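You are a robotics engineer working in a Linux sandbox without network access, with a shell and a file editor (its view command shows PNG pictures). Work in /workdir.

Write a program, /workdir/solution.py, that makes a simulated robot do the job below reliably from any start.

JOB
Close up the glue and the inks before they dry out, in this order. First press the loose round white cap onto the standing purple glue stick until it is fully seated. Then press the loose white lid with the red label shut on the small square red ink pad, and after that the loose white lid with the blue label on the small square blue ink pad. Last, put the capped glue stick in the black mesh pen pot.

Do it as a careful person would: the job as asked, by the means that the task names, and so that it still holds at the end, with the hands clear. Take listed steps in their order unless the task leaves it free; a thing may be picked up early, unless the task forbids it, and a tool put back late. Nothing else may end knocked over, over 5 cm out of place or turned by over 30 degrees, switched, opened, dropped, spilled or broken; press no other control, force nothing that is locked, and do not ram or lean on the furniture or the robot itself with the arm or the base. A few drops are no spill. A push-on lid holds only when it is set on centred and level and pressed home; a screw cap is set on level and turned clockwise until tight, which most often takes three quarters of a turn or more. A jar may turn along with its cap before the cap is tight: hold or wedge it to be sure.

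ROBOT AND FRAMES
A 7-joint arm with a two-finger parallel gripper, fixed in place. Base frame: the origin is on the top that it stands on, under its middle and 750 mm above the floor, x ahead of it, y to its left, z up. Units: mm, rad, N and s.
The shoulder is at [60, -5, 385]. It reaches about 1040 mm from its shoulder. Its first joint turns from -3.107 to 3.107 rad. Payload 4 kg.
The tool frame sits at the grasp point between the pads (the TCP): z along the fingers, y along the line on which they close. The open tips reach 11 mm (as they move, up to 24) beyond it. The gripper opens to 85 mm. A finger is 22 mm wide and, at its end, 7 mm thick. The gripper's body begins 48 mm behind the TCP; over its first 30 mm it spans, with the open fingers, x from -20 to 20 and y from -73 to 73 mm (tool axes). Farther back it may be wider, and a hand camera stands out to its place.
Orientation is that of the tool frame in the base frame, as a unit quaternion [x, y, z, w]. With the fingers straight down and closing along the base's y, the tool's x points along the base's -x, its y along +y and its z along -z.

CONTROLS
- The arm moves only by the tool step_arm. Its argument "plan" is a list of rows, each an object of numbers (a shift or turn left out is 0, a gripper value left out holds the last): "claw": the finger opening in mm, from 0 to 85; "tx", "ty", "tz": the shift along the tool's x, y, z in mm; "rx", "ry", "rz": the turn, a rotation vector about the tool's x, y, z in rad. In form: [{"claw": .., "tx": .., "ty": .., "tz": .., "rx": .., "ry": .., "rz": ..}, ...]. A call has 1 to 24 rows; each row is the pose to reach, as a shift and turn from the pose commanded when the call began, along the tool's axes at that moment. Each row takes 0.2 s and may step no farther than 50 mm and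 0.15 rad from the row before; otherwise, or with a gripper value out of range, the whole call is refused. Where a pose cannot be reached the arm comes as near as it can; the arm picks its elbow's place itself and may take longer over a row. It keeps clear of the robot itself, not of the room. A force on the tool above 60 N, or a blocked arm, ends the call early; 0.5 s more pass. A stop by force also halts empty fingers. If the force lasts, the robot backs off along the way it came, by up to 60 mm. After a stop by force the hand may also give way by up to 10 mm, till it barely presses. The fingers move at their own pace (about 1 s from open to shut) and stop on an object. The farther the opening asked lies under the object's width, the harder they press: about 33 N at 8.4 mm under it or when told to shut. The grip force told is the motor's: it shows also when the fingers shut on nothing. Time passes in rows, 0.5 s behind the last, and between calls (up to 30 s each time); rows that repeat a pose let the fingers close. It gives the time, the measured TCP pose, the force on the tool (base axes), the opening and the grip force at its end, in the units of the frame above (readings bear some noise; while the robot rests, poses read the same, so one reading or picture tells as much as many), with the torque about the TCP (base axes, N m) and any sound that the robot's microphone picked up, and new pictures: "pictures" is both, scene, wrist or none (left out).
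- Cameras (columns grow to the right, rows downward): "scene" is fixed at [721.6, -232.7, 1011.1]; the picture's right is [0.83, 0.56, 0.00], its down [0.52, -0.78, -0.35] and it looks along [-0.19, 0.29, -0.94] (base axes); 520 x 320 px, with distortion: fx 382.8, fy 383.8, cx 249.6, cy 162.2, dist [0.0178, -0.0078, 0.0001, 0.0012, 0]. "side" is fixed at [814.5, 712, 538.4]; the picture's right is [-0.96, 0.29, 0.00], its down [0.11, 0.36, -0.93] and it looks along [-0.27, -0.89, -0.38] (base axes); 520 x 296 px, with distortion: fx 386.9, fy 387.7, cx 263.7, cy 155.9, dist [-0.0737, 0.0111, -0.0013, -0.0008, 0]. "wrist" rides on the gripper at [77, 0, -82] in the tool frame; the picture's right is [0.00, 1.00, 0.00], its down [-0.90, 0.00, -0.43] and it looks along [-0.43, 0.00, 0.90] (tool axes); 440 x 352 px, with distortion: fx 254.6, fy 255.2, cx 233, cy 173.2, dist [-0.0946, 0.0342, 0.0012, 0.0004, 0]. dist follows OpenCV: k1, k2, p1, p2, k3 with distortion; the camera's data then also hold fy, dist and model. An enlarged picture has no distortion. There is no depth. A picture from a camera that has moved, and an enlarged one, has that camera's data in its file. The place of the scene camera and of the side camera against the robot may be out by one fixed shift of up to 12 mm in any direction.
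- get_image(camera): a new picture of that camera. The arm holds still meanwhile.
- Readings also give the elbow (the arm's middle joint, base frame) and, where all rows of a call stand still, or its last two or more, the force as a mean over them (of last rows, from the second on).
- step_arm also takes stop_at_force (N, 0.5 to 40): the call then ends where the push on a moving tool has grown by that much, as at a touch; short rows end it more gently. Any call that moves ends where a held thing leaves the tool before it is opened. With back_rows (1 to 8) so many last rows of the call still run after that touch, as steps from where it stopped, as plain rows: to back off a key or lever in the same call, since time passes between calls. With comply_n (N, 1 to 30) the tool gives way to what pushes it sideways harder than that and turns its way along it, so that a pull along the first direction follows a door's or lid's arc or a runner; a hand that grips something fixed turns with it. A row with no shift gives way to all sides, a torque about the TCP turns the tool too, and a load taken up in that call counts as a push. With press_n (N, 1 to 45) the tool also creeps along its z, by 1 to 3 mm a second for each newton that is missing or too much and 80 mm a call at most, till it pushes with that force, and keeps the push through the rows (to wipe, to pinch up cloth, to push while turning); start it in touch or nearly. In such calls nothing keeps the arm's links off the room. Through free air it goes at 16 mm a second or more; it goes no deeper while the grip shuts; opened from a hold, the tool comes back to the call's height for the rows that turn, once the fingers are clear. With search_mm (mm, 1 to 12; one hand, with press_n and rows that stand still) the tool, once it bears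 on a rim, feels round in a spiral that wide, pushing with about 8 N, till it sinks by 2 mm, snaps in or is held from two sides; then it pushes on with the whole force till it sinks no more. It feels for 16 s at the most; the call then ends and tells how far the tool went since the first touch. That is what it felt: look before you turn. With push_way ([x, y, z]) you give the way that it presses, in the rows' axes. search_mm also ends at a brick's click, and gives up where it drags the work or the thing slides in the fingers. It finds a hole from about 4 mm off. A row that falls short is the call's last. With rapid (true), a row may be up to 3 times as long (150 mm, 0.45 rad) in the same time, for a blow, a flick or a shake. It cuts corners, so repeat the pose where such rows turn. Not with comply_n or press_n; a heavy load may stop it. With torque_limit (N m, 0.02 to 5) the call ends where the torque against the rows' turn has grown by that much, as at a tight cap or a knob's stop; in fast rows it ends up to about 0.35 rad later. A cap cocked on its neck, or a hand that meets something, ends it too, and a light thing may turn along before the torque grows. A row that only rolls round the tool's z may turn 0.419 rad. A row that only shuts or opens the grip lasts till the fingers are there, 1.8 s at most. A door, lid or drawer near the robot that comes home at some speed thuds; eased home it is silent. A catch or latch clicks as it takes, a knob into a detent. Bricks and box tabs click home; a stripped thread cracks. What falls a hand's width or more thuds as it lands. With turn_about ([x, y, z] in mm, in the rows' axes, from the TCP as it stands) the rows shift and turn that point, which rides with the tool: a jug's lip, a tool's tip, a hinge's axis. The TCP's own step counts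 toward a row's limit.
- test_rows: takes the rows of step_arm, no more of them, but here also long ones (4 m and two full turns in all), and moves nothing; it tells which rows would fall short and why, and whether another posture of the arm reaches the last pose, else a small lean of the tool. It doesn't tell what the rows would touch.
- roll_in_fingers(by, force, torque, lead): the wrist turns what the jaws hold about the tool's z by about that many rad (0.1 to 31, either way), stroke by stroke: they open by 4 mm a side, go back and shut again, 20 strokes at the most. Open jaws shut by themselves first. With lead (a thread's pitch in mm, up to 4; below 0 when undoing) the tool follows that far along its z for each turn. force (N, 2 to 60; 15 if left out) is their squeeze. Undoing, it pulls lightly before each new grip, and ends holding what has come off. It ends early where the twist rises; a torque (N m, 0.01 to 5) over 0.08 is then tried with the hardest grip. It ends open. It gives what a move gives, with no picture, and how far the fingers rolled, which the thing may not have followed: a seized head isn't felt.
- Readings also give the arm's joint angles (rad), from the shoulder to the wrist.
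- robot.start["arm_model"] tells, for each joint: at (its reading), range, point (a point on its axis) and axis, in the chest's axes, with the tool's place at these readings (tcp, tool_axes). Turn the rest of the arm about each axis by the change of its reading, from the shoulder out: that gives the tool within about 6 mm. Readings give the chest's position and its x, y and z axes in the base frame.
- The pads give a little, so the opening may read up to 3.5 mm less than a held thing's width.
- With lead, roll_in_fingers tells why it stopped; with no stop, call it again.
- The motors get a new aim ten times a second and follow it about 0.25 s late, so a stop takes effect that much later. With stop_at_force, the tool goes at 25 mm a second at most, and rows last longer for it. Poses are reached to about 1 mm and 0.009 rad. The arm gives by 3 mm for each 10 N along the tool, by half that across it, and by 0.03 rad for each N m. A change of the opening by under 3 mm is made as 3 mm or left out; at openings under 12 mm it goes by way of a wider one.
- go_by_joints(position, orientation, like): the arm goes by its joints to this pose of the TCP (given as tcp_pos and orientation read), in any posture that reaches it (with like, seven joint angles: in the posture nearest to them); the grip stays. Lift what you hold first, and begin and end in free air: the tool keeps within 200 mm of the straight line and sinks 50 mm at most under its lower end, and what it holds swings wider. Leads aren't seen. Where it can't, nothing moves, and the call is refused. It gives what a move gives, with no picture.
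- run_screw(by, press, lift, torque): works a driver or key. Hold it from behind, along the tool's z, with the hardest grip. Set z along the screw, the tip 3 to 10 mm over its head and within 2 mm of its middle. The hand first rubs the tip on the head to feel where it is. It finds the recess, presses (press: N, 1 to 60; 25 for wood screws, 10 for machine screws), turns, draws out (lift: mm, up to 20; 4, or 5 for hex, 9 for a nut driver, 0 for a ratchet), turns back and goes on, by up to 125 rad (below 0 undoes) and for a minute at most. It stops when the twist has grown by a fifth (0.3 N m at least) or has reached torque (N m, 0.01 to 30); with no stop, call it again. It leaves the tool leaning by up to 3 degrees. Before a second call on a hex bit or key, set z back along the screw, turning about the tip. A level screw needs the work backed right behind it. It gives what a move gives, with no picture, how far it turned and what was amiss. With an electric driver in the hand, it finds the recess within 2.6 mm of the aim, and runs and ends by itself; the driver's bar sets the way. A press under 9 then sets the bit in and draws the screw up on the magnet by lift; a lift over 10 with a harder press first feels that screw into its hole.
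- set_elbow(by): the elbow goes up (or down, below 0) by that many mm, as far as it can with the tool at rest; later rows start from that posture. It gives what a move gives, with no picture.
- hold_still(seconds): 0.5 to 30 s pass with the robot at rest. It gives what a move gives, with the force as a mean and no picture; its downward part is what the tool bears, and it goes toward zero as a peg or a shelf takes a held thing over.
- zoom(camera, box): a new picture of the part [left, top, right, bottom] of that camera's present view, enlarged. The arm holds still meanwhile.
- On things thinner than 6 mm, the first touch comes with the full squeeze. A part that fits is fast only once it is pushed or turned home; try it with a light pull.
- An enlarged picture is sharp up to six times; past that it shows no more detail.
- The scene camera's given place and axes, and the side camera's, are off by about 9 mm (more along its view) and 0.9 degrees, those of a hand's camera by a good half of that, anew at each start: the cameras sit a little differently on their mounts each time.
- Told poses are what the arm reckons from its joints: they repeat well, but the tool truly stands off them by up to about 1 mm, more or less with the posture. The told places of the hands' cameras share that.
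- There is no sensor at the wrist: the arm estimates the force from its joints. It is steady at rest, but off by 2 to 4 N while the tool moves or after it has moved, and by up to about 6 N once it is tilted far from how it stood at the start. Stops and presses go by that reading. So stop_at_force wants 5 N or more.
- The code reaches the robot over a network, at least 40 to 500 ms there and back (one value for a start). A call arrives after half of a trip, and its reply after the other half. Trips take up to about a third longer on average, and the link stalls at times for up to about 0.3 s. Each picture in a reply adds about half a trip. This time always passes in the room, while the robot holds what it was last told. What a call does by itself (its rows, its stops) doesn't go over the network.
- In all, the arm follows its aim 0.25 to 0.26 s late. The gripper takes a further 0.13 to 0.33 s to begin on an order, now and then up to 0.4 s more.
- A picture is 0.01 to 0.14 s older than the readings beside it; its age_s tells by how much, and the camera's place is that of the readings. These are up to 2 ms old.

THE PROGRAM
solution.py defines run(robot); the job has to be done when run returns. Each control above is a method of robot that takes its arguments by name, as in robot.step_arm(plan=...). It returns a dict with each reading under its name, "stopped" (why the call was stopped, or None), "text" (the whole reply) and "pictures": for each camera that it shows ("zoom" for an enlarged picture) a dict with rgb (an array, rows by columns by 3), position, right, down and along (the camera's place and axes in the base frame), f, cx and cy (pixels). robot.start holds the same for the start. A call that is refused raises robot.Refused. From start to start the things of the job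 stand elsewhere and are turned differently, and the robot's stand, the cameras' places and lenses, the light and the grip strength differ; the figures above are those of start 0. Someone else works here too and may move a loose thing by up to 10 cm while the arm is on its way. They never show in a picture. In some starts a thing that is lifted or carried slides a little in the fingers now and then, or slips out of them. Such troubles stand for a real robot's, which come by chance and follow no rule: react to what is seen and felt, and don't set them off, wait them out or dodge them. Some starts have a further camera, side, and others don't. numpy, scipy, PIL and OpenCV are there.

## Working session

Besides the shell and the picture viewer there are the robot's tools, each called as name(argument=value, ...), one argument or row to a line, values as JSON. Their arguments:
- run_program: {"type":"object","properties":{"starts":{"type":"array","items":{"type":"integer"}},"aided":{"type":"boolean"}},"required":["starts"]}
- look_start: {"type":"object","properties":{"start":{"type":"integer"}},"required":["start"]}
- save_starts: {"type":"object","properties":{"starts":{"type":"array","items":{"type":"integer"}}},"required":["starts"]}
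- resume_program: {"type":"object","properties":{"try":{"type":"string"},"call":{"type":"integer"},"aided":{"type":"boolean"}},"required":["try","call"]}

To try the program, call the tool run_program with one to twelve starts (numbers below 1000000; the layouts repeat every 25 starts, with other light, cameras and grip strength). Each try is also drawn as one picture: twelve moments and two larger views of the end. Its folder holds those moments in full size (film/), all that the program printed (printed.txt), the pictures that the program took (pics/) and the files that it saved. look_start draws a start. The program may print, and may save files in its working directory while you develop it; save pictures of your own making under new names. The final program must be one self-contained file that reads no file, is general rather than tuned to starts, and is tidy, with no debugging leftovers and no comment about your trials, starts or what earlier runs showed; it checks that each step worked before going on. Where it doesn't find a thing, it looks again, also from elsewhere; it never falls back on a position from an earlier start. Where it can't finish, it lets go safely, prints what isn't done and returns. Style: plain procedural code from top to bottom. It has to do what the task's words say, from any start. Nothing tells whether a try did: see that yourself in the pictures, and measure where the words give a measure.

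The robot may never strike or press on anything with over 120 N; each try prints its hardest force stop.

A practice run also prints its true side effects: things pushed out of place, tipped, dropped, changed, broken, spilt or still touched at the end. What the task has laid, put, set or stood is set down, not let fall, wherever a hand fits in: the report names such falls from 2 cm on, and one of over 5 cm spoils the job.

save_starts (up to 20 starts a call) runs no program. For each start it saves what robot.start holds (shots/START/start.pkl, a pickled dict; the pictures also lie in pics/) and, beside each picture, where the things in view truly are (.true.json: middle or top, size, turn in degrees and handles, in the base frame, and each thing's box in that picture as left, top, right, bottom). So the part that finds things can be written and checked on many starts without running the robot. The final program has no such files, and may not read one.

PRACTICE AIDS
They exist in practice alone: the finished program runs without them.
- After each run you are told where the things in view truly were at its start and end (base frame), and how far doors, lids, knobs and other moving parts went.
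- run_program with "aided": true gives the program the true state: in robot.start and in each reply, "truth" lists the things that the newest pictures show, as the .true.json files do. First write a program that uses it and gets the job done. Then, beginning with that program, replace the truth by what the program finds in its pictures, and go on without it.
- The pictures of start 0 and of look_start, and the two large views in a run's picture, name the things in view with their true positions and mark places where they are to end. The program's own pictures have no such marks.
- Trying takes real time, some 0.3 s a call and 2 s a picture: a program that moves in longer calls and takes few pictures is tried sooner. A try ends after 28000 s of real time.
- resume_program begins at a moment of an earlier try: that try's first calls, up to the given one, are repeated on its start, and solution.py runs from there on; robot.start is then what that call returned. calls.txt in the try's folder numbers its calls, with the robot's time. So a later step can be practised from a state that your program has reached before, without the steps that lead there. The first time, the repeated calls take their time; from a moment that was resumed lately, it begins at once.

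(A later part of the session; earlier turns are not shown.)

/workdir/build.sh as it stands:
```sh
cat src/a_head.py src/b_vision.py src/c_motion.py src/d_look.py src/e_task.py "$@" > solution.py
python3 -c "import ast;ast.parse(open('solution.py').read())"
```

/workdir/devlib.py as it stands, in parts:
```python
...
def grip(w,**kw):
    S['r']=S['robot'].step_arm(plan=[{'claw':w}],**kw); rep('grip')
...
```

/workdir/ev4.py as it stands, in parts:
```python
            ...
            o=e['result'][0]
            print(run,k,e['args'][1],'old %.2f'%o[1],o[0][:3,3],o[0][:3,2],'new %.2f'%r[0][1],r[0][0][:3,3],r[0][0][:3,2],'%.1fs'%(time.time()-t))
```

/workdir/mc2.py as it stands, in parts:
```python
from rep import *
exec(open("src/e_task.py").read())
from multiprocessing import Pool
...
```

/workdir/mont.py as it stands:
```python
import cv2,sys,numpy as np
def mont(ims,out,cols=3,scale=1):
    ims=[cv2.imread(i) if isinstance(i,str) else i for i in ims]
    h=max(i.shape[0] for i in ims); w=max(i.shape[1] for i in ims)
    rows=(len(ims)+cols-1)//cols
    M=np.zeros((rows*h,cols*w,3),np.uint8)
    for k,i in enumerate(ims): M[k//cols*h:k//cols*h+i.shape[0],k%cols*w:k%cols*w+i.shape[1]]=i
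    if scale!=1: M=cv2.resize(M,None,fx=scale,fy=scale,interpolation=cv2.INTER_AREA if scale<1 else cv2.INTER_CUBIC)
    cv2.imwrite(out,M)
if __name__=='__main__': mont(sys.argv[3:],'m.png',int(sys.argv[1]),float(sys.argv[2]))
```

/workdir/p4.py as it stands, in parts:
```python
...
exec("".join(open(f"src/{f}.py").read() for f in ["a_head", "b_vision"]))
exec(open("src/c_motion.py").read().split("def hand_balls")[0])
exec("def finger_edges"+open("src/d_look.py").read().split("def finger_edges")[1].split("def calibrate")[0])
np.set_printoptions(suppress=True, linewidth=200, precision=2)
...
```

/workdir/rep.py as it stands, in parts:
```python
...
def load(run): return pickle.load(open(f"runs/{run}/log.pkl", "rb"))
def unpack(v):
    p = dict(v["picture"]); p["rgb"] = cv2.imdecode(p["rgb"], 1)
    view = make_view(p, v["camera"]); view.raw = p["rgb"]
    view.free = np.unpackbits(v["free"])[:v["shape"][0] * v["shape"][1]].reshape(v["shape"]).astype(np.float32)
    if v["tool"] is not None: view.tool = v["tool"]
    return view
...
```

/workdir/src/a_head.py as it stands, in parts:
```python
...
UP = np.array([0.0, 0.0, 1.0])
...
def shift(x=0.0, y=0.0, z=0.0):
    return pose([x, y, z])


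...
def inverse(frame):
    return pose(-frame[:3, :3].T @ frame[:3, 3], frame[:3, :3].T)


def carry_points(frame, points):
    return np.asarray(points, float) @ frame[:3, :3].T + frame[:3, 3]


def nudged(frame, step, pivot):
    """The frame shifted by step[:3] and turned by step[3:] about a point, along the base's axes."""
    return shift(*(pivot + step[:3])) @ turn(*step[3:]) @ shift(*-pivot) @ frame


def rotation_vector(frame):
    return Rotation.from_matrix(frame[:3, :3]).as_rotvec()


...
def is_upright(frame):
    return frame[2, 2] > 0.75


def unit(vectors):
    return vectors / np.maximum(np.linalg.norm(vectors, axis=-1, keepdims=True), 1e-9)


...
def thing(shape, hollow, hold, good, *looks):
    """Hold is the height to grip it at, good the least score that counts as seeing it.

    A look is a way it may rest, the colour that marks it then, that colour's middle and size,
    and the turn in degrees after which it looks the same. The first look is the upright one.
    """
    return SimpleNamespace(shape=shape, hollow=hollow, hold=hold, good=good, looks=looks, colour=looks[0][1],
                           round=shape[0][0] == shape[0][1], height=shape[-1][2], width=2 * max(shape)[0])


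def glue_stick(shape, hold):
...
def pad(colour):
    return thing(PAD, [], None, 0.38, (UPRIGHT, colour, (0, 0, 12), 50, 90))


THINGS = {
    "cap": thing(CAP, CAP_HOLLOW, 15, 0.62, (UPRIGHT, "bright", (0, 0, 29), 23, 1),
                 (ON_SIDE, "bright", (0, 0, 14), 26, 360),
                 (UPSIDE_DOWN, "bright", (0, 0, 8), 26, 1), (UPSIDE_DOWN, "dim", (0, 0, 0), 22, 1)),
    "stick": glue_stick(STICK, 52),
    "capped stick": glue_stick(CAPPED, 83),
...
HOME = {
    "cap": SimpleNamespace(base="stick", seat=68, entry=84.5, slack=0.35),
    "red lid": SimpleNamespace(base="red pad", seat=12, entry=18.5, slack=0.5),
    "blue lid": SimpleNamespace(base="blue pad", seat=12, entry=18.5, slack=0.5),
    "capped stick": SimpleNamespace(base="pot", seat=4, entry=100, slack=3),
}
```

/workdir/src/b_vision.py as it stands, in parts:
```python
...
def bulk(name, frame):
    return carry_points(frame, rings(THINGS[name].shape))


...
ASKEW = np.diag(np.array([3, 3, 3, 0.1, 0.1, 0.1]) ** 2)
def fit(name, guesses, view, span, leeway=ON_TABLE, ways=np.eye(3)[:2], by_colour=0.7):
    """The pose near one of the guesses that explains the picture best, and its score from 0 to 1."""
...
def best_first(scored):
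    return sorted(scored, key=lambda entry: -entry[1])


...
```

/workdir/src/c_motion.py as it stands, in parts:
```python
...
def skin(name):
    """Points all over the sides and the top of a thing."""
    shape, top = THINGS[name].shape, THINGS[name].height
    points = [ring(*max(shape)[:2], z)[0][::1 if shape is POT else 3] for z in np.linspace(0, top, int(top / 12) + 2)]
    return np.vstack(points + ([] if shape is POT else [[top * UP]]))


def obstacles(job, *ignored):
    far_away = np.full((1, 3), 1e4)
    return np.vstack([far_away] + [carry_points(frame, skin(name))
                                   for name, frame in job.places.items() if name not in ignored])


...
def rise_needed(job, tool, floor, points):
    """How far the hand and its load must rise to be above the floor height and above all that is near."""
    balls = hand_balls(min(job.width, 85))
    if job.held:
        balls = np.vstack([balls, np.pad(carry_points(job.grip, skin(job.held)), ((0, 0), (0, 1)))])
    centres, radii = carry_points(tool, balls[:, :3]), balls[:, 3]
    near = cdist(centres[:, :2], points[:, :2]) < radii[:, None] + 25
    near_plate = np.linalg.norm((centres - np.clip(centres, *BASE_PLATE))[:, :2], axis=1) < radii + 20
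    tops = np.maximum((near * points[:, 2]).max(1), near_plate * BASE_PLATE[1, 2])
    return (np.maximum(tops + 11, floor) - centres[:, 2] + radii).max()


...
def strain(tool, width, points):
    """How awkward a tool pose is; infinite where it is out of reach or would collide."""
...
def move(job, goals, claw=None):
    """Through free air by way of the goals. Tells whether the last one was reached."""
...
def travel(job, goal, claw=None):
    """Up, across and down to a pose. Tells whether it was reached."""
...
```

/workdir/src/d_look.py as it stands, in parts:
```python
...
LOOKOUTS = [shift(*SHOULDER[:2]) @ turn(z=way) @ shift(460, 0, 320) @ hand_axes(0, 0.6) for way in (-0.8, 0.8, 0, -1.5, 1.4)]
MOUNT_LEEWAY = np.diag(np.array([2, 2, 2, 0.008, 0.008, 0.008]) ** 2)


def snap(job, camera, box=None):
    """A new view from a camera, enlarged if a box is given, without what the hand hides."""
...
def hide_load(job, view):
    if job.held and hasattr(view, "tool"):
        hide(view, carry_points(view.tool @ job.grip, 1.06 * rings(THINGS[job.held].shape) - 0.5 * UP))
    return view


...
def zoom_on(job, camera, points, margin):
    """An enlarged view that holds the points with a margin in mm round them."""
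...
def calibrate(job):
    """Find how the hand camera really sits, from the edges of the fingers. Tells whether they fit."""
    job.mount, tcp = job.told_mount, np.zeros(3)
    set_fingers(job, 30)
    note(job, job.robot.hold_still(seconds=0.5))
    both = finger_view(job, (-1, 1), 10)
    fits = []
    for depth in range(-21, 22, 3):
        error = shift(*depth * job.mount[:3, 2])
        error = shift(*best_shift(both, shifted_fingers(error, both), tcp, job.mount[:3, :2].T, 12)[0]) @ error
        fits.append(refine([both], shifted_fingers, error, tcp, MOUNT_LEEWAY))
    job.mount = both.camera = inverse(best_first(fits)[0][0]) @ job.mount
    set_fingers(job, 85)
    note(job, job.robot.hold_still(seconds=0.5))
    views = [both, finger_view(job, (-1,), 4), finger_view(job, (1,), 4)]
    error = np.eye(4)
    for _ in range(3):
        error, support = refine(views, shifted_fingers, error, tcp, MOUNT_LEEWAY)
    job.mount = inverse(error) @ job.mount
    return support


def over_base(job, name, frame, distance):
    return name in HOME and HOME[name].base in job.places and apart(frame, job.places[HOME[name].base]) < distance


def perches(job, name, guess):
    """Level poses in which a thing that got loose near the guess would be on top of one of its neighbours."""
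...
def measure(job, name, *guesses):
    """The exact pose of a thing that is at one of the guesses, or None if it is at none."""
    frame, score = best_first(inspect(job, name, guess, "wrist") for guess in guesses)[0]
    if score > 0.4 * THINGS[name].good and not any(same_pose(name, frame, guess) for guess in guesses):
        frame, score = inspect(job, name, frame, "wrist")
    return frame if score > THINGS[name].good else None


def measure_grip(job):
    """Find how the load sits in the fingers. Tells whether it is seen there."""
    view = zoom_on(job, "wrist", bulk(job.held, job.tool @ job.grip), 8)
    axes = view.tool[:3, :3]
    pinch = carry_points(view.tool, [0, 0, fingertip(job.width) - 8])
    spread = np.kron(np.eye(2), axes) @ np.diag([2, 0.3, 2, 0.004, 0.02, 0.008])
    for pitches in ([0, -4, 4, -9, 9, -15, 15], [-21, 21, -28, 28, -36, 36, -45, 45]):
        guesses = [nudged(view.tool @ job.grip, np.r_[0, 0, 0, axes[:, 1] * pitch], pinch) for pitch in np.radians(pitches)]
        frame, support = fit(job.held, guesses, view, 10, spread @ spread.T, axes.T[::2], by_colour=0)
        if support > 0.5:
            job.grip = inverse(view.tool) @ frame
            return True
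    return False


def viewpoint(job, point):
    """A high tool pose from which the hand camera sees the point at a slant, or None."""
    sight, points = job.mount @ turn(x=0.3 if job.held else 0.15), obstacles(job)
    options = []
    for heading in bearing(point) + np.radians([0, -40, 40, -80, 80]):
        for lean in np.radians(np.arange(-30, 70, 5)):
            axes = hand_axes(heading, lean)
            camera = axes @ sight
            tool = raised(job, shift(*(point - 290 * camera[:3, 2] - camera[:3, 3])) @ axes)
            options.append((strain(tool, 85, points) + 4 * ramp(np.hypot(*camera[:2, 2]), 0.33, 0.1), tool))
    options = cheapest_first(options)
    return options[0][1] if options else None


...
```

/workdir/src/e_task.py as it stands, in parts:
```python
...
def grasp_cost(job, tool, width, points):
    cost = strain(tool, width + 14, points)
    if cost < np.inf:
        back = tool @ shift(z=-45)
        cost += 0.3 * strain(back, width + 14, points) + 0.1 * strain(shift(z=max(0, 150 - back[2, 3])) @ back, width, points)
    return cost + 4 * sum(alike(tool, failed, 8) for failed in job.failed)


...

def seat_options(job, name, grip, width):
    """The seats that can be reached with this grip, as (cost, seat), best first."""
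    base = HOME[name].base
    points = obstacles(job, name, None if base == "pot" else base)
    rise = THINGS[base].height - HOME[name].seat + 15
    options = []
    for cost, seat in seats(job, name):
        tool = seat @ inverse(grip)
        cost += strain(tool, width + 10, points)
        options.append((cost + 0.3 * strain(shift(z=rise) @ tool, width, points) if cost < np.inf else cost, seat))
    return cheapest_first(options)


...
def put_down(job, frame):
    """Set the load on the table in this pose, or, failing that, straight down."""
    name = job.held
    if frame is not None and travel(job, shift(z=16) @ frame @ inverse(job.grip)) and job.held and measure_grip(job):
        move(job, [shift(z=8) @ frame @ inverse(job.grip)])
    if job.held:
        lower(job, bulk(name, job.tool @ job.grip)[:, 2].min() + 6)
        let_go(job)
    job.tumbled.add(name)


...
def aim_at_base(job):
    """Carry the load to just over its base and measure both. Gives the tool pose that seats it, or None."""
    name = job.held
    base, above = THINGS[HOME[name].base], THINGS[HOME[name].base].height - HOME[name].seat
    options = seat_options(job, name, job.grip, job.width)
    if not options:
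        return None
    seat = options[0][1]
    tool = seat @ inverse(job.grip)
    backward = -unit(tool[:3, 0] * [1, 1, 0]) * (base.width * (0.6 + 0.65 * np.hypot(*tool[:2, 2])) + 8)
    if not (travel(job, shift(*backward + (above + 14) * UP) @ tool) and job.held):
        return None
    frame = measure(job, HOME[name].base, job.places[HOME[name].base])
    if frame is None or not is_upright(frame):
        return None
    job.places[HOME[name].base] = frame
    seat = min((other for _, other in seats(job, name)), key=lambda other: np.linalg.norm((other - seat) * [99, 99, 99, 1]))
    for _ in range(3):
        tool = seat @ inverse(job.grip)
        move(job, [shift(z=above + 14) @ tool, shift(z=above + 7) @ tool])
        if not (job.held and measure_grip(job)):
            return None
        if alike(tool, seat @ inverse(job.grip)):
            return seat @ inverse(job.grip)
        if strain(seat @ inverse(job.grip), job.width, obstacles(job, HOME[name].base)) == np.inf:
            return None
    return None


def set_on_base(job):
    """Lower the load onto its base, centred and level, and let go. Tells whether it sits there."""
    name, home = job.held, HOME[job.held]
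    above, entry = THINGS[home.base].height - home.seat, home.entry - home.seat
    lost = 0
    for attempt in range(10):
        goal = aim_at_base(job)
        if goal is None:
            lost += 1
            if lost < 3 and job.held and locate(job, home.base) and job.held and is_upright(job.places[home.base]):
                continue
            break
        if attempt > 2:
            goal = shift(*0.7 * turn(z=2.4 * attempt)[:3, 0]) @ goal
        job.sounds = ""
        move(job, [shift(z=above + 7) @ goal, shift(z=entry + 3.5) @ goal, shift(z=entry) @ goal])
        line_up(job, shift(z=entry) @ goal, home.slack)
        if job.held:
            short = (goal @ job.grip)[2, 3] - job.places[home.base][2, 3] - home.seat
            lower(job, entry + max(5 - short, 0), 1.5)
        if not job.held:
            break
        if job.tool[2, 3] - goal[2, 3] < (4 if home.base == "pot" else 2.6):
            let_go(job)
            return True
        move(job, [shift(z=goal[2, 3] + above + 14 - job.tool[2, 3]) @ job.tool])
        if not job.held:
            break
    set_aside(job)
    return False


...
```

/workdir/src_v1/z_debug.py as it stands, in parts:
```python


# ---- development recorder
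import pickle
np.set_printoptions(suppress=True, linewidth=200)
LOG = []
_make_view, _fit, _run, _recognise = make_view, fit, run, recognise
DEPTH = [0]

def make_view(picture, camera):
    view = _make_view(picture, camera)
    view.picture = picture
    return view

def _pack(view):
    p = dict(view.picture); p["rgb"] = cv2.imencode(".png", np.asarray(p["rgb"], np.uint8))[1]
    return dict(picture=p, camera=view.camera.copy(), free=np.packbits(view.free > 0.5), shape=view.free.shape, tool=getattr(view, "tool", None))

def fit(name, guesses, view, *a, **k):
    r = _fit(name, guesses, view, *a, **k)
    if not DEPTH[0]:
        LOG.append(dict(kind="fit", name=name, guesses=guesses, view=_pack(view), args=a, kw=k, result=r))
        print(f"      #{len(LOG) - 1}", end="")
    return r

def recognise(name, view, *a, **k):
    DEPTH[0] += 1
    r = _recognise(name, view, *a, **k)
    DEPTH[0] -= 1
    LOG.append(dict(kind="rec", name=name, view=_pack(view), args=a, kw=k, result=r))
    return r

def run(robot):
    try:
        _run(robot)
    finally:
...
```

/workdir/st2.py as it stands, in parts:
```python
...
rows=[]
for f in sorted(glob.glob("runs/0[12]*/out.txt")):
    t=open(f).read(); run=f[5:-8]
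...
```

```bash
cd /workdir && cp -r src src_v3 && python3 - <<'EOF'
import re
def sub(f, a, b):
    t=open(f).read(); assert t.count(a)==1, (f,a,t.count(a)); open(f,"w").write(t.replace(a,b))
sub("src/a_head.py", '''    and the turn in degrees after which it looks the same. The first look is the upright one.
    """
    return SimpleNamespace(shape=shape, hollow=hollow, hold=hold, good=good, looks=looks, colour=looks[0][1],
                           round=shape[0][0] == shape[0][1], height=shape[-1][2], width=2 * max(shape)[0])''',
'''    and the turn in degrees after which it looks the same. The first look is the upright one.
    Sag is the room kept under it in case it slides down in the fingers.
    """
    return SimpleNamespace(shape=shape, hollow=hollow, hold=hold, good=good, looks=looks, colour=looks[0][1],
                           round=shape[0][0] == shape[0][1], width=2 * max(shape)[0],
                           height=shape[-1][2], sag=shape[-1][2] / 6)''')
sub("src/c_motion.py", '''        balls = np.vstack([balls, np.pad(carry_points(job.grip, skin(job.held)), ((0, 0), (0, 1)))])
''','''        load = carry_points(job.grip, skin(job.held))
        balls = np.vstack([balls, np.column_stack([load, np.full(len(load), THINGS[job.held].sag)])])
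''')
sub("src/d_look.py", '''    view = zoom_on(job, "wrist", bulk(job.held, job.tool @ job.grip), 8)
    axes = view.tool[:3, :3]''','''    sag = THINGS[job.held].sag
    view = zoom_on(job, "wrist", bulk(job.held, job.tool @ job.grip), 6 + sag / 2)
    axes = view.tool[:3, :3]''')
sub("src/d_look.py", '''    for pitches in ([0, -4, 4, -9, 9, -15, 15], [-21, 21, -28, 28, -36, 36, -45, 45]):
        guesses = [nudged(view.tool @ job.grip, np.r_[0, 0, 0, axes[:, 1] * pitch], pinch) for pitch in np.radians(pitches)]
        frame, support = fit(job.held, guesses, view, 10, spread @ spread.T, axes.T[::2], by_colour=0)
        if support > 0.5:
            job.grip = inverse(view.tool) @ frame
            return True
    return False
''','''    fits = []
    for pitches in ([0, -4, 4, -9, 9, -15, 15], [-21, 21, -28, 28, -36, 36, -45, 45]):
        for slide in (0, sag):
            guesses = [nudged(view.tool @ job.grip, np.r_[-slide * UP, axes[:, 1] * pitch], pinch)
                       for pitch in np.radians(pitches)]
            fits.append(fit(job.held, guesses, view, 10, spread @ spread.T, axes.T[::2], by_colour=0))
        frame, support = best_first(fits)[0]
        if support > 0.65:
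            break
    if support > 0.5:
        job.grip = inverse(view.tool) @ frame
    return support > 0.5


def sight_neck(job, frame):
    """The stick's pose, shifted to be truest where the cap goes on, since the camera errs least near the fingers."""
    view = hide_load(job, zoom_on(job, "wrist", bulk("stick", frame), 12))
    leaning, _ = fit("stick", [frame], view, 1, ASKEW, by_colour=0)
    miss = carry_points(leaning, 100 * UP) - carry_points(frame, 100 * UP) - NECK_BIAS * unit(job.tool[:3, 0] * [1, 1, 0])
    return shift(*np.clip(miss[:2], -1.5, 1.5)) @ frame
''')
sub("src/d_look.py", '''MOUNT_LEEWAY = np.diag(np.array([2, 2, 2, 0.008, 0.008, 0.008]) ** 2)
''','''MOUNT_LEEWAY = np.diag(np.array([2, 2, 2, 0.008, 0.008, 0.008]) ** 2)
# Compared with a cap in the grip, the stick's neck looks this much too far toward the hand camera's side.
NECK_BIAS = 0.55
''')
sub("src/e_task.py", '''    rise = THINGS[base].height - HOME[name].seat + 15
    options = []''','''    options = []''')
sub("src/e_task.py", '''        options.append((cost + 0.3 * strain(shift(z=rise) @ tool, width, points) if cost < np.inf else cost, seat))
''','''        if cost < np.inf:
            options.append((cost + 0.3 * strain(shift(z=hover(name)) @ tool, width, points), seat))
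''')
sub("src/e_task.py", '''def seat_options(job''','''def hover(name):
    """How far above its seat a thing passes safely over its base."""
    return THINGS[HOME[name].base].height - HOME[name].seat + THINGS[name].sag + 12


def seat_options(job''')
sub("src/e_task.py", '''    if frame is not None and travel(job, shift(z=16) @ frame @ inverse(job.grip)) and job.held and measure_grip(job):
        move(job, [shift(z=8) @ frame @ inverse(job.grip)])
''','''    if frame is not None and travel(job, shift(z=12 + THINGS[name].sag) @ frame @ inverse(job.grip)):
        if job.held and measure_grip(job):
            move(job, [shift(z=8) @ frame @ inverse(job.grip)])
''')
sub("src/e_task.py", '''    name = job.held
    base, above = THINGS[HOME[name].base], THINGS[HOME[name].base].height - HOME[name].seat
    options = seat_options''','''    name, base = job.held, HOME[job.held].base
    options = seat_options''')
sub("src/e_task.py", '''(base.width * (0.6 + 0.65 * np.hypot(*tool[:2, 2])) + 8)
    if not (travel(job, shift(*backward + (above + 14) * UP) @ tool) and job.held):
        return None
    frame = measure(job, HOME[name].base, job.places[HOME[name].base])
    if frame is None or not is_upright(frame):
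        return None
    job.places[HOME[name].base] = frame
''','''(THINGS[base].width * (0.6 + 0.65 * np.hypot(*tool[:2, 2])) + 8)
    if not (travel(job, shift(*backward + hover(name) * UP) @ tool) and job.held):
        return None
    frame = measure(job, base, job.places[base])
    if frame is None or not is_upright(frame):
        return None
    job.places[base] = sight_neck(job, frame) if base == "stick" else frame
''')
sub("src/e_task.py", '''        move(job, [shift(z=above + 14) @ tool, shift(z=above + 7) @ tool])
''','''        move(job, [shift(z=hover(name)) @ tool, shift(z=hover(name) - 7) @ tool])
''')
sub("src/e_task.py", '''obstacles(job, HOME[name].base)) == np.inf:''','''obstacles(job, base)) == np.inf:''')
sub("src/e_task.py", '''    above, entry = THINGS[home.base].height - home.seat, home.entry - home.seat
    lost = 0
''','''    entry, lost = home.entry - home.seat, 0
''')
sub("src/e_task.py", '''        if attempt > 2:''','''        if attempt > 1:''')
sub("src/e_task.py", '''[shift(z=above + 7) @ goal, shift''','''[shift(z=hover(name) - 7) @ goal, shift''')
sub("src/e_task.py", '''goal[2, 3] + above + 14 - job.tool[2, 3]''','''goal[2, 3] + hover(name) - job.tool[2, 3]''')
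EOF
cat > st4.py <<'EOF'
import re, glob, time
from rep import *
# replay measure_grip on logged pictures
def replay(run,k):
    e=load(run)[k]; v=unpack(e["view"]); g0=inverse(v.tool)@e["guesses"][0]
    job=SimpleNamespace(held=e["name"],tool=v.tool,grip=g0,width=24.4 if "lid" not in e["name"] else 49.5)
    globals()["zoom_on"]=lambda *a:v
    import rep; rep.zoom_on=lambda *a:v
    fits=[]
    f0=rep.fit
    def spy(*a,**kw):
        r=f0(*a,**kw); fits.append(round(r[1],2)); return r
    rep.fit=spy
    t=time.time(); ok=rep.measure_grip(job); rep.fit=f0
    print(run,k,e["name"],"old %.2f"%e["result"][1],ok,fits,job.grip[:3,3]-g0[:3,3],np.degrees(rotation_vector(job.grip@inverse(g0))),"%.1fs"%(time.time()-t))
for f in sorted(glob.glob("runs/0[12]*/out.txt")):
    t=open(f).read()
    for m in re.finditer(r"#(\d+) fit (\D+) W (\S+) [^\n]*\n\s*grip (True|False) \[(.*?)\] \[(.*?)\]",t):
        d=np.array(m[5].split(),float)
        if np.abs(d).max()>3.5 or float(m[3])<0.7: 
            print("   was",m[5],m[6]); replay(f[5:-8],int(m[1]))
EOF
python3 st4.py 2>&1 | cut -c1-170
```

```text
   was -4.04  0.01  7.98  0.1 -4.8 -0.1
015_start14 90 red lid old 0.96 True [np.float64(0.96), np.float64(0.96)] [-4.23  0.02  8.05] [ 0.05 -5.72 -0.  ] 0.2s
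   was  1.84 -0.01 -3.57 -0.  -3.1 -0. 
015_start5 77 cap old 0.76 True [np.float64(0.79), np.float64(0.79)] [ 1.84 -0.02 -3.57] [-0.   -3.13 -0.  ] 0.2s
   was -0.57 -0.02  4.41 -0.2  0.8  0.3
015_start5 108 blue lid old 0.94 True [np.float64(0.94), np.float64(0.94)] [-0.57 -0.02  4.41] [-0.15  0.76  0.35] 0.2s
   was  -3.49   0.18 -18.65 -0.  -9.7 -0. 
015_start5 120 capped stick old 0.53 True [np.float64(0.51), np.float64(0.53), np.float64(0.36), np.float64(0.27)] [-2.17 -0.11  2.2 ] [0.23 0.01 0.34] 0.4s
   was  3.69 -0.03 15.92 0.2 9.2 0.4
015_start5 121 capped stick old 0.79 True [np.float64(0.73), np.float64(0.75)] [ 3.65 -0.05 16.01] [0.23 9.25 0.4 ] 0.2s
   was -0.2  -0.02  3.89 0.  0.1 0.2
018_start14 90 red lid old 0.91 True [np.float64(0.93), np.float64(0.93)] [-0.2  -0.02  3.89] [0.02 0.07 0.16] 0.2s
   was -0.29 -0.03  0.51 -0.   0.2  0.2
021_start6 109 cap old 0.68 True [np.float64(0.7), np.float64(0.69)] [-0.29 -0.03  0.51] [-0.    0.15  0.19] 0.2s
   was -0.28 -0.01 -0.59 -0.   0.7 -0.1
023_start32 236 capped stick old 0.69 True [np.float64(0.69), np.float64(0.61)] [-0.28 -0.01 -0.59] [-0.    0.7  -0.07] 0.2s
   was 0. 0. 0. 0. 0. 0.
024_start34 168 cap old 0.41 True [np.float64(0.48), np.float64(0.45), np.float64(0.45), np.float64(0.52)] [ 4.91 -0.12  4.74] [-0.28 21.13 -0.84] 0.4s
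   was -0.34 -0.07  0.85 -0.4 -0.  -0.6
024_start34 175 cap old 0.53 True [np.float64(0.53), np.float64(0.52), np.float64(0.41), np.float64(0.43)] [-0.34 -0.07  0.85] [-0.36 -0.   -0.65] 0.4s
   was 0. 0. 0. 0. 0. 0.
024_start34 285 capped stick old 0.25 False [np.float64(0.25), np.float64(0.31), np.float64(0.39), np.float64(0.35)] [0. 0. 0.] [0. 0. 0.] 0.4s
   was  0.5   0.09 -0.43 0.1 0.3 0. 
025_start35 135 red lid old 0.66 True [np.float64(0.66), np.float64(0.67)] [ 0.5   0.09 -0.43] [0.06 0.33 0.01] 0.2s
   was 0.16 0.01 5.07 -0.   0.8  0. 
025_start35 172 red lid old 0.92 True [np.float64(0.92), np.float64(0.92)] [0.16 0.01 5.08] [-0.03  0.81  0.04] 0.2s
   was -0.18 -0.02  4.34  0.  -0.8  0.2
026_start25 112 red lid old 0.94 True [np.float64(0.94), np.float64(0.94)] [-0.18 -0.02  4.35] [ 0.03 -0.75  0.18] 0.2s
   was 3.16 0.   4.09 -0.   3.  -0.1
026_start38 151 capped stick old 0.88 True [np.float64(0.88), np.float64(0.88)] [3.26 0.02 4.25] [-0.01  3.09 -0.06] 0.2s
   was 2.81 0.02 3.76 -0.   2.8 -0.1
026_start38 173 capped stick old 0.91 True [np.float64(0.91), np.float64(0.91)] [2.81 0.02 3.76] [-0.02  2.78 -0.09] 0.2s
   was -1.72 -0.14  1.13  0.  -0.1  0. 
027_start51 108 pot old 0.66 True [np.float64(0.66), np.float64(0.57)] [-1.72 -0.14  1.13] [ 0.03 -0.06  0.05] 0.1s
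   was -5.71  0.25  0.37 -0.1 -3.9 -0.1
027_start51 136 pot old 0.60 True [np.float64(0.59), np.float64(0.56), np.float64(0.39), np.float64(0.52)] [-5.67  0.23  0.31] [-0.09 -3.86 -0.14] 0.2s
   was -5.51  0.16 -1.03  0.  -3.8  0. 
028_start50 113 pot old 0.66 True [np.float64(0.67), np.float64(0.62)] [-5.45  0.15 -0.99] [ 0.   -3.73  0.01] 0.1s
   was -6.63 -0.45 -1.63  0.1 -4.1  0.3
028_start54 104 pot old 0.65 True [np.float64(0.65), np.float64(0.62), np.float64(0.56), np.float64(0.55)] [-6.64 -0.45 -1.63] [ 0.12 -4.07  0.25] 0.2s
   was -5.21  0.   12.22 0.  0.1 0. 
028_start54 132 pot old 0.61 True [np.float64(0.62), np.float64(0.67)] [-6.25  0.03 14.48] [-0.01  0.18 -0.02] 0.1s
   was -0.24 -0.    4.94 -0.2  0.  -0. 
029_start53 116 red lid old 0.97 True [np.float64(0.97), np.float64(0.97)] [-0.24 -0.    4.94] [-0.18  0.   -0.04] 0.2s
   was -10.65  -0.13   9.46 -0.1 -8.6 -0. 
029_start60 147 capped stick old 0.51 True [np.float64(0.51), np.float64(0.73)] [-3.17 -0.62 13.43] [ 0.25 -1.35  0.02] 0.2s
   was  9.08 -0.33  3.66 0.2 8.  0. 
029_start60 156 capped stick old 0.64 True [np.float64(0.64), np.float64(0.42), np.float64(0.45), np.float64(0.44)] [ 9.08 -0.33  3.66] [0.2  8.01 0.02] 0.4s
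```

```bash
cd /workdir && grep -n -B8 -A12 "#168 " runs/024_start34/out.txt | cut -c1-150; python3 rep.py 3 1 024_start34:168,175,285
```

```text
130-    #164 fit cap W 0.56 c0.92 [486.2 -67.2  82. ] up0.89 yaw11
131-    step {'stop_at_force': 7} [495.  -68.1 110.2] F [-1.4  0.3  1. ]  
132-   -> take True 24.9
133-  set_on_base 
134-    aim_at_base 
135-      #165 fit stick W 0.60 c0.80 [479.6 -65.5   1.1] up1.00 yaw-0
136-      #166 fit stick W 0.65 c0.80 [479.6 -65.5   1.1] up1.00 yaw-8
137-      #167 fit cap W 0.50 c0.94 [480.4 -65.5 100.4] up1.00 yaw-23
138:      #168 fit cap W 0.41 c1.00 [474.4 -63.6 113.3] up0.89 yaw-25
139-      grip False [0. 0. 0.] [0. 0. 0.] 24.9
140-     -> aim_at_base None
141-    visit stick
142-      #170 rec stick | 0.72 [479.8 -65.5  -0.1] up1.00 yaw0
143-      #171 fit stick W 0.75 c0.96 [479.6 -65.9   0.2] up1.00 yaw-8
144-      #172 fit stick W 0.77 c0.96 [479.8 -65.9   0.9] up1.00 yaw-8
145-     -> visit True
146-    aim_at_base 
147-      #173 fit stick W 0.59 c0.80 [479.4 -65.6   1.1] up1.00 yaw0
148-      #174 fit stick W 0.65 c0.80 [479.4 -65.6   1.1] up1.00 yaw-8
149-      #175 fit cap W 0.53 c0.91 [478.7 -65.3  94.4] up1.00 yaw-23
150-      grip True [-0.34 -0.07  0.85] [-0.4 -0.  -0.6] 24.4
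```

View /workdir/m.png

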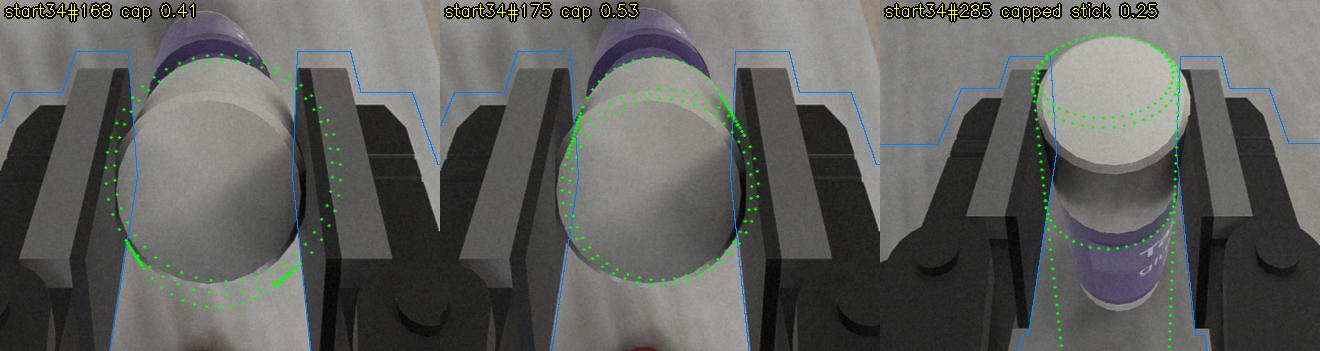

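```bash
cd /workdir && sh build.sh src/z_debug.py
```

```text
(no output)
```

run_program(
  starts=[60,63,55,58,85,88],
)

```text
start 60: the program ran to its end; ended at 239 s after 171 calls; force stops 0; side effects: none; picture: runs/031_start60/film.png
truly, at the start (base frame, mm): purple glue stick middle [417.0, 351.0, 44.0], turned 82.0 degrees; red ink pad middle [286.0, 518.0, 10.0], turned -144.0 degrees; blue ink pad middle [431.0, 433.0, 10.0], turned -29.0 degrees; pen pot middle [72.0, 283.0, 49.0], turned 75.0 degrees; purple glue stick cap middle [276.0, 417.0, 15.0], turned 45.0 degrees; small acrylic block middle [201.0, 606.0, 12.0], turned 50.0 degrees; white card scrap middle [111.0, 511.0, 0.0], its own corners [[102.0, 443.0, 0.0], [178.0, 519.0, 0.0], [119.0, 579.0, 0.0], [43.0, 503.0, 0.0]], 100% lying open; dog stamp middle [127.0, 653.0, 19.0], turned 45.0 degrees; red ink pad lid middle [403.0, 615.0, 6.0], turned 45.0 degrees; large acrylic block middle [127.0, 655.0, 9.0], turned -135.0 degrees; blue ink pad lid middle [495.0, 509.0, 6.0], turned 45.0 degrees; black ink pad middle [194.0, 730.0, 11.0], turned 26.0 degrees; black ink pad lid middle [194.0, 730.0, 6.0], turned 26.0 degrees
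truly, at the end (base frame, mm): purple glue stick middle [73.0, 284.0, 48.0], turned 127.0 degrees; red ink pad middle [286.0, 518.0, 10.0], turned -144.0 degrees; blue ink pad middle [431.0, 434.0, 10.0], turned -30.0 degrees; pen pot middle [72.0, 283.0, 49.0], turned 75.0 degrees; purple glue stick cap middle [73.0, 284.0, 87.0], turned 76.0 degrees; white card scrap middle [111.0, 511.0, 0.0], its own corners [[102.0, 443.0, 0.0], [178.0, 519.0, 0.0], [119.0, 579.0, 0.0], [43.0, 503.0, 0.0]], 100% lying open; stamping platform lid middle [-166.0, 180.0, 14.0], turned to -0.3 degrees (shut 0.0, open 180.0); woof word stamp middle [-177.0, 198.0, 10.0], turned -135.0 degrees; stamping platform middle [-169.0, 183.0, 9.0], turned 45.0 degrees; red ink pad lid middle [286.0, 518.0, 18.0], turned 36.0 degrees; kraft card offcut middle [-237.0, 364.0, 0.0], its own corners [[-269.0, 340.0, 0.0], [-200.0, 349.0, 0.0], [-205.0, 388.0, 0.0], [-274.0, 380.0, 0.0]], 100% lying open; small acrylic block middle [201.0, 606.0, 12.0], turned 50.0 degrees; dog stamp middle [127.0, 653.0, 19.0], turned 45.0 degrees; large acrylic block middle [127.0, 655.0, 9.0], turned -135.0 degrees; brown ink pad lid middle [-95.0, 643.0, 18.0], turned 78.0 degrees; blue ink pad lid middle [431.0, 434.0, 18.0], turned 60.0 degrees
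truly, parts that move: stamping platform lid turns from 0 (shut) to 180 (open) degrees: -0.3 at the start, -0.3 to -0.3 on the way, -0.3 at the end; stamp case lid turns from 0 (shut) to 178 (open) degrees: -0 at the start, -0 to -0 on the way, -0 at the end
The job is done.

start 63: the program ran to its end; ended at 296 s after 210 calls; force stops 0; side effects: none; picture: runs/031_start63/film.png
truly, at the start (base frame, mm): purple glue stick middle [552.0, -160.0, 44.0], turned -152.0 degrees; red ink pad middle [699.0, -149.0, 10.0], turned -139.0 degrees; blue ink pad middle [589.0, 31.0, 10.0], turned -125.0 degrees; pen pot middle [1019.0, -69.0, 49.0], turned -31.0 degrees; black ink pad middle [397.0, -380.0, 11.0], turned 161.0 degrees; dog stamp middle [499.0, -372.0, 19.0], turned -180.0 degrees; black ink pad lid middle [397.0, -380.0, 6.0], turned 161.0 degrees; large acrylic block middle [497.0, -373.0, 9.0], turned 0.0 degrees; small acrylic block middle [480.0, -286.0, 12.0], turned -175.0 degrees; paw stamp middle [475.0, -533.0, 19.0], turned 180.0 degrees; long acrylic block middle [390.0, -536.0, 9.0], turned 174.0 degrees; square acrylic block middle [475.0, -532.0, 9.0], turned 0.0 degrees; bone stamp middle [227.0, -390.0, 6.0], turned -180.0 degrees; stamp case lid middle [185.0, -369.0, 16.0], turned to -0.0 degrees (shut 0.0, open 178.0); red ink pad lid middle [330.0, -150.0, 6.0], turned -180.0 degrees; stamp case middle [185.0, -367.0, 5.0], turned -180.0 degrees
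truly, at the end (base frame, mm): purple glue stick middle [1020.0, -72.0, 48.0], turned -172.0 degrees; red ink pad middle [699.0, -150.0, 10.0], turned -139.0 degrees; blue ink pad middle [590.0, 31.0, 10.0], turned -125.0 degrees; pen pot middle [1019.0, -69.0, 49.0], turned -31.0 degrees; purple glue stick cap middle [1020.0, -72.0, 87.0], turned 99.0 degrees; red ink pad lid middle [699.0, -150.0, 18.0], turned 131.0 degrees; stamping platform lid middle [1040.0, -245.0, 14.0], turned to -0.3 degrees (shut 0.0, open 180.0); stamping platform middle [1040.0, -249.0, 9.0], turned 180.0 degrees; woof word stamp middle [1035.0, -265.0, 10.0], turned 0.0 degrees; blue ink pad lid middle [590.0, 31.0, 18.0], turned 145.0 degrees; cream card middle [1230.0, -190.0, 0.0], its own corners [[1280.0, -149.0, 0.0], [1175.0, -157.0, 0.0], [1180.0, -231.0, 0.0], [1285.0, -223.0, 0.0]], 100% lying open; white card scrap middle [611.0, -283.0, 0.0], its own corners [[665.0, -241.0, 0.0], [557.0, -241.0, 0.0], [556.0, -325.0, 0.0], [664.0, -325.0, 0.0]], 100% lying open; kraft card offcut middle [960.0, -425.0, 0.0], its own corners [[1000.0, -431.0, 0.0], [945.0, -388.0, 0.0], [920.0, -419.0, 0.0], [975.0, -462.0, 0.0]], 100% lying open
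truly, parts that move: stamp case lid turns from 0 (shut) to 178 (open) degrees: -0 at the start, -0 to -0 on the way, -0 at the end; stamping platform lid turns from 0 (shut) to 180 (open) degrees: -0.3 at the start, -0.3 to -0.3 on the way, -0.3 at the end
The job is done.

start 55: the program ran to its end; ended at 222 s after 186 calls; force stops 0; side effects: none; picture: runs/031_start55/film.png
truly, at the start (base frame, mm): purple glue stick middle [864.0, 92.0, 44.0], turned 4.0 degrees; red ink pad middle [571.0, -182.0, 10.0], turned -70.0 degrees; blue ink pad middle [568.0, -79.0, 10.0], turned -114.0 degrees; pen pot middle [820.0, 20.0, 49.0], turned -1.0 degrees; mister pump head middle [125.0, -350.0, 111.0], slid to -0.0 (shut 0.0, open 5.0); stamp case lid middle [285.0, -369.0, 16.0], turned to -0.0 degrees (shut 0.0, open 178.0); stamp scrubbing pad middle [290.0, -220.0, 7.0], turned 180.0 degrees; stamp case middle [285.0, -367.0, 5.0], turned 180.0 degrees; bone stamp middle [327.0, -390.0, 6.0], turned 180.0 degrees; stamp cleaner mister middle [125.0, -350.0, 50.0], turned 180.0 degrees; heart stamp middle [245.0, -388.0, 6.0], turned 180.0 degrees; red ink pad lid middle [430.0, -150.0, 6.0], turned 180.0 degrees; black ink pad middle [496.0, -380.0, 11.0], turned 161.0 degrees; black ink pad lid middle [496.0, -380.0, 6.0], turned 161.0 degrees; small acrylic block middle [580.0, -286.0, 12.0], turned -175.0 degrees
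truly, at the end (base frame, mm): purple glue stick middle [822.0, 20.0, 48.0], turned -11.0 degrees; red ink pad middle [570.0, -183.0, 10.0], turned -70.0 degrees; blue ink pad middle [568.0, -79.0, 10.0], turned -114.0 degrees; pen pot middle [820.0, 20.0, 49.0], turned -1.0 degrees; purple glue stick cap middle [822.0, 20.0, 87.0], turned -164.0 degrees; blue ink pad lid middle [568.0, -79.0, 18.0], turned 156.0 degrees; red ink pad lid middle [570.0, -183.0, 18.0], turned -160.0 degrees; white card scrap middle [710.0, -283.0, 0.0], its own corners [[765.0, -242.0, 0.0], [657.0, -241.0, 0.0], [656.0, -325.0, 0.0], [764.0, -326.0, 0.0]], 100% lying open; small acrylic block middle [580.0, -286.0, 12.0], turned -175.0 degrees; dog stamp middle [598.0, -372.0, 19.0], turned 180.0 degrees
truly, parts that move: mister pump head slides from 0 (shut) to 5 (open) mm: -0 at the start, -0 to -0 on the way, -0 at the end; stamp case lid turns from 0 (shut) to 178 (open) degrees: -0 at the start, -0 to -0 on the way, -0 at the end; heat tool switch slides from 0 (shut) to 14 (open) mm: 0 at the start, 0 to 0 on the way, 0 at the end; stamping platform lid turns from 0 (shut) to 180 (open) degrees: -0.3 at the start, -0.3 to -0.3 on the way, -0.3 at the end
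The job is done.

start 58: the program ran to its end; ended at 237 s after 203 calls; force stops 0; side effects: none; picture: runs/031_start58/film.png
truly, at the start (base frame, mm): purple glue stick middle [581.0, 42.0, 44.0], turned 55.0 degrees; red ink pad middle [319.0, 157.0, 10.0], turned -99.0 degrees; blue ink pad middle [405.0, -102.0, 10.0], turned -134.0 degrees; pen pot middle [280.0, -31.0, 49.0], turned 88.0 degrees; purple glue stick cap middle [440.0, 100.0, 15.0], turned 0.0 degrees; red ink pad lid middle [670.0, 150.0, 6.0], turned 0.0 degrees; blue ink pad lid middle [660.0, 10.0, 6.0], turned 0.0 degrees; small acrylic block middle [520.0, 286.0, 12.0], turned 5.0 degrees; white card scrap middle [389.0, 283.0, 0.0], its own corners [[335.0, 241.0, 0.0], [443.0, 241.0, 0.0], [444.0, 325.0, 0.0], [336.0, 325.0, 0.0]], 100% lying open; dog stamp middle [501.0, 372.0, 19.0], turned 0.0 degrees; large acrylic block middle [503.0, 373.0, 9.0], turned -180.0 degrees; black ink pad middle [603.0, 380.0, 11.0], turned -19.0 degrees
truly, at the end (base frame, mm): purple glue stick middle [280.0, -31.0, 48.0], turned 40.0 degrees; red ink pad middle [319.0, 157.0, 10.0], turned -99.0 degrees; blue ink pad middle [405.0, -102.0, 10.0], turned -134.0 degrees; pen pot middle [280.0, -31.0, 49.0], turned 89.0 degrees; purple glue stick cap middle [280.0, -31.0, 87.0], turned -31.0 degrees; blue ink pad lid middle [405.0, -102.0, 18.0], turned -44.0 degrees; red ink pad lid middle [319.0, 157.0, 18.0], turned -9.0 degrees; white card scrap middle [389.0, 283.0, 0.0], its own corners [[335.0, 241.0, 0.0], [443.0, 241.0, 0.0], [444.0, 325.0, 0.0], [336.0, 325.0, 0.0]], 100% lying open; small acrylic block middle [520.0, 286.0, 12.0], turned 5.0 degrees
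truly, parts that move: stamp case lid turns from 0 (shut) to 178 (open) degrees: -0 at the start, -0 to -0 on the way, -0 at the end; mister pump head slides from 0 (shut) to 5 (open) mm: -0 at the start, -0 to -0 on the way, -0 at the end; stamping platform lid turns from 0 (shut) to 180 (open) degrees: -0.3 at the start, -0.3 to -0.3 on the way, -0.3 at the end
The job is done.

start 85: the program ran to its end; ended at 243 s after 185 calls; force stops 0; side effects: none; picture: runs/031_start85/film.png
truly, at the start (base frame, mm): purple glue stick middle [417.0, 351.0, 44.0], turned 82.0 degrees; red ink pad middle [286.0, 518.0, 10.0], turned -144.0 degrees; blue ink pad middle [431.0, 433.0, 10.0], turned -30.0 degrees; pen pot middle [72.0, 283.0, 49.0], turned 75.0 degrees
truly, at the end (base frame, mm): purple glue stick middle [72.0, 282.0, 48.0], turned 127.0 degrees; red ink pad middle [286.0, 518.0, 10.0], turned -144.0 degrees; blue ink pad middle [430.0, 434.0, 10.0], turned -30.0 degrees; pen pot middle [72.0, 283.0, 49.0], turned 75.0 degrees; purple glue stick cap middle [72.0, 282.0, 87.0], turned 75.0 degrees; white card scrap middle [111.0, 511.0, 0.0], its own corners [[102.0, 443.0, 0.0], [179.0, 519.0, 0.0], [120.0, 579.0, 0.0], [43.0, 503.0, 0.0]], 100% lying open; stamping platform lid middle [-166.0, 180.0, 14.0], turned to -0.3 degrees (shut 0.0, open 180.0); woof word stamp middle [-177.0, 198.0, 10.0], turned -135.0 degrees; stamping platform middle [-169.0, 183.0, 9.0], turned 45.0 degrees; red ink pad lid middle [286.0, 518.0, 18.0], turned 36.0 degrees; kraft card offcut middle [-237.0, 364.0, 0.0], its own corners [[-269.0, 340.0, 0.0], [-200.0, 349.0, 0.0], [-204.0, 388.0, 0.0], [-274.0, 380.0, 0.0]], 100% lying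 open; small acrylic block middle [201.0, 606.0, 12.0], turned 50.0 degrees; dog stamp middle [127.0, 653.0, 19.0], turned 45.0 degrees; large acrylic block middle [128.0, 655.0, 9.0], turned -135.0 degrees; blue ink pad lid middle [430.0, 434.0, 18.0], turned 60.0 degrees
truly, parts that move: stamping platform lid turns from 0 (shut) to 180 (open) degrees: -0.3 at the start, -0.3 to -0.3 on the way, -0.3 at the end; stamp case lid turns from 0 (shut) to 178 (open) degrees: -0 at the start, -0 to -0 on the way, -0 at the end
The job is done.

start 88: the program ran to its end; ended at 272 s after 192 calls; force stops 0; side effects: none; picture: runs/031_start88/film.png
truly, at the start (base frame, mm): purple glue stick middle [552.0, -160.0, 44.0], turned -152.0 degrees; red ink pad middle [699.0, -149.0, 10.0], turned -139.0 degrees; blue ink pad middle [589.0, 31.0, 10.0], turned -125.0 degrees; pen pot middle [1019.0, -69.0, 49.0], turned -31.0 degrees; purple glue stick cap middle [560.0, -100.0, 15.0], turned 180.0 degrees; small acrylic block middle [480.0, -286.0, 12.0], turned -175.0 degrees; red ink pad lid middle [330.0, -150.0, 6.0], turned 180.0 degrees; white card scrap middle [610.0, -283.0, 0.0], its own corners [[665.0, -242.0, 0.0], [557.0, -241.0, 0.0], [556.0, -325.0, 0.0], [664.0, -326.0, 0.0]], 100% lying open; dog stamp middle [498.0, -372.0, 19.0], turned 180.0 degrees; blue ink pad lid middle [340.0, -10.0, 6.0], turned 180.0 degrees; large acrylic block middle [497.0, -373.0, 9.0], turned 0.0 degrees; black ink pad middle [396.0, -380.0, 11.0], turned 161.0 degrees; black ink pad lid middle [396.0, -380.0, 6.0], turned 161.0 degrees
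truly, at the end (base frame, mm): purple glue stick middle [1024.0, -68.0, 48.0], turned -164.0 degrees; red ink pad middle [699.0, -149.0, 10.0], turned -139.0 degrees; blue ink pad middle [589.0, 30.0, 10.0], turned -126.0 degrees; pen pot middle [1019.0, -69.0, 49.0], turned -31.0 degrees; purple glue stick cap middle [1024.0, -68.0, 87.0], turned 108.0 degrees; red ink pad lid middle [699.0, -149.0, 18.0], turned 131.0 degrees; stamping platform lid middle [1040.0, -245.0, 14.0], turned to -0.3 degrees (shut 0.0, open 180.0); stamping platform middle [1040.0, -249.0, 9.0], turned 180.0 degrees; woof word stamp middle [1035.0, -265.0, 10.0], turned 0.0 degrees; blue ink pad lid middle [589.0, 30.0, 18.0], turned 145.0 degrees; cream card middle [1230.0, -191.0, 0.0], its own corners [[1280.0, -150.0, 0.0], [1175.0, -157.0, 0.0], [1180.0, -231.0, 0.0], [1285.0, -224.0, 0.0]], 100% lying open; white card scrap middle [610.0, -283.0, 0.0], its own corners [[665.0, -242.0, 0.0], [557.0, -241.0, 0.0], [556.0, -325.0, 0.0], [664.0, -326.0, 0.0]], 100% lying open; kraft card offcut middle [960.0, -425.0, 0.0], its own corners [[1000.0, -431.0, 0.0], [945.0, -388.0, 0.0], [920.0, -420.0, 0.0], [975.0, -463.0, 0.0]], 100% lying open
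truly, parts that move: stamping platform lid turns from 0 (shut) to 180 (open) degrees: -0.3 at the start, -0.3 to -0.3 on the way, -0.3 at the end; stamp case lid turns from 0 (shut) to 178 (open) degrees: -0 at the start, -0 to -0 on the way, -0 at the end
The job is done.
```

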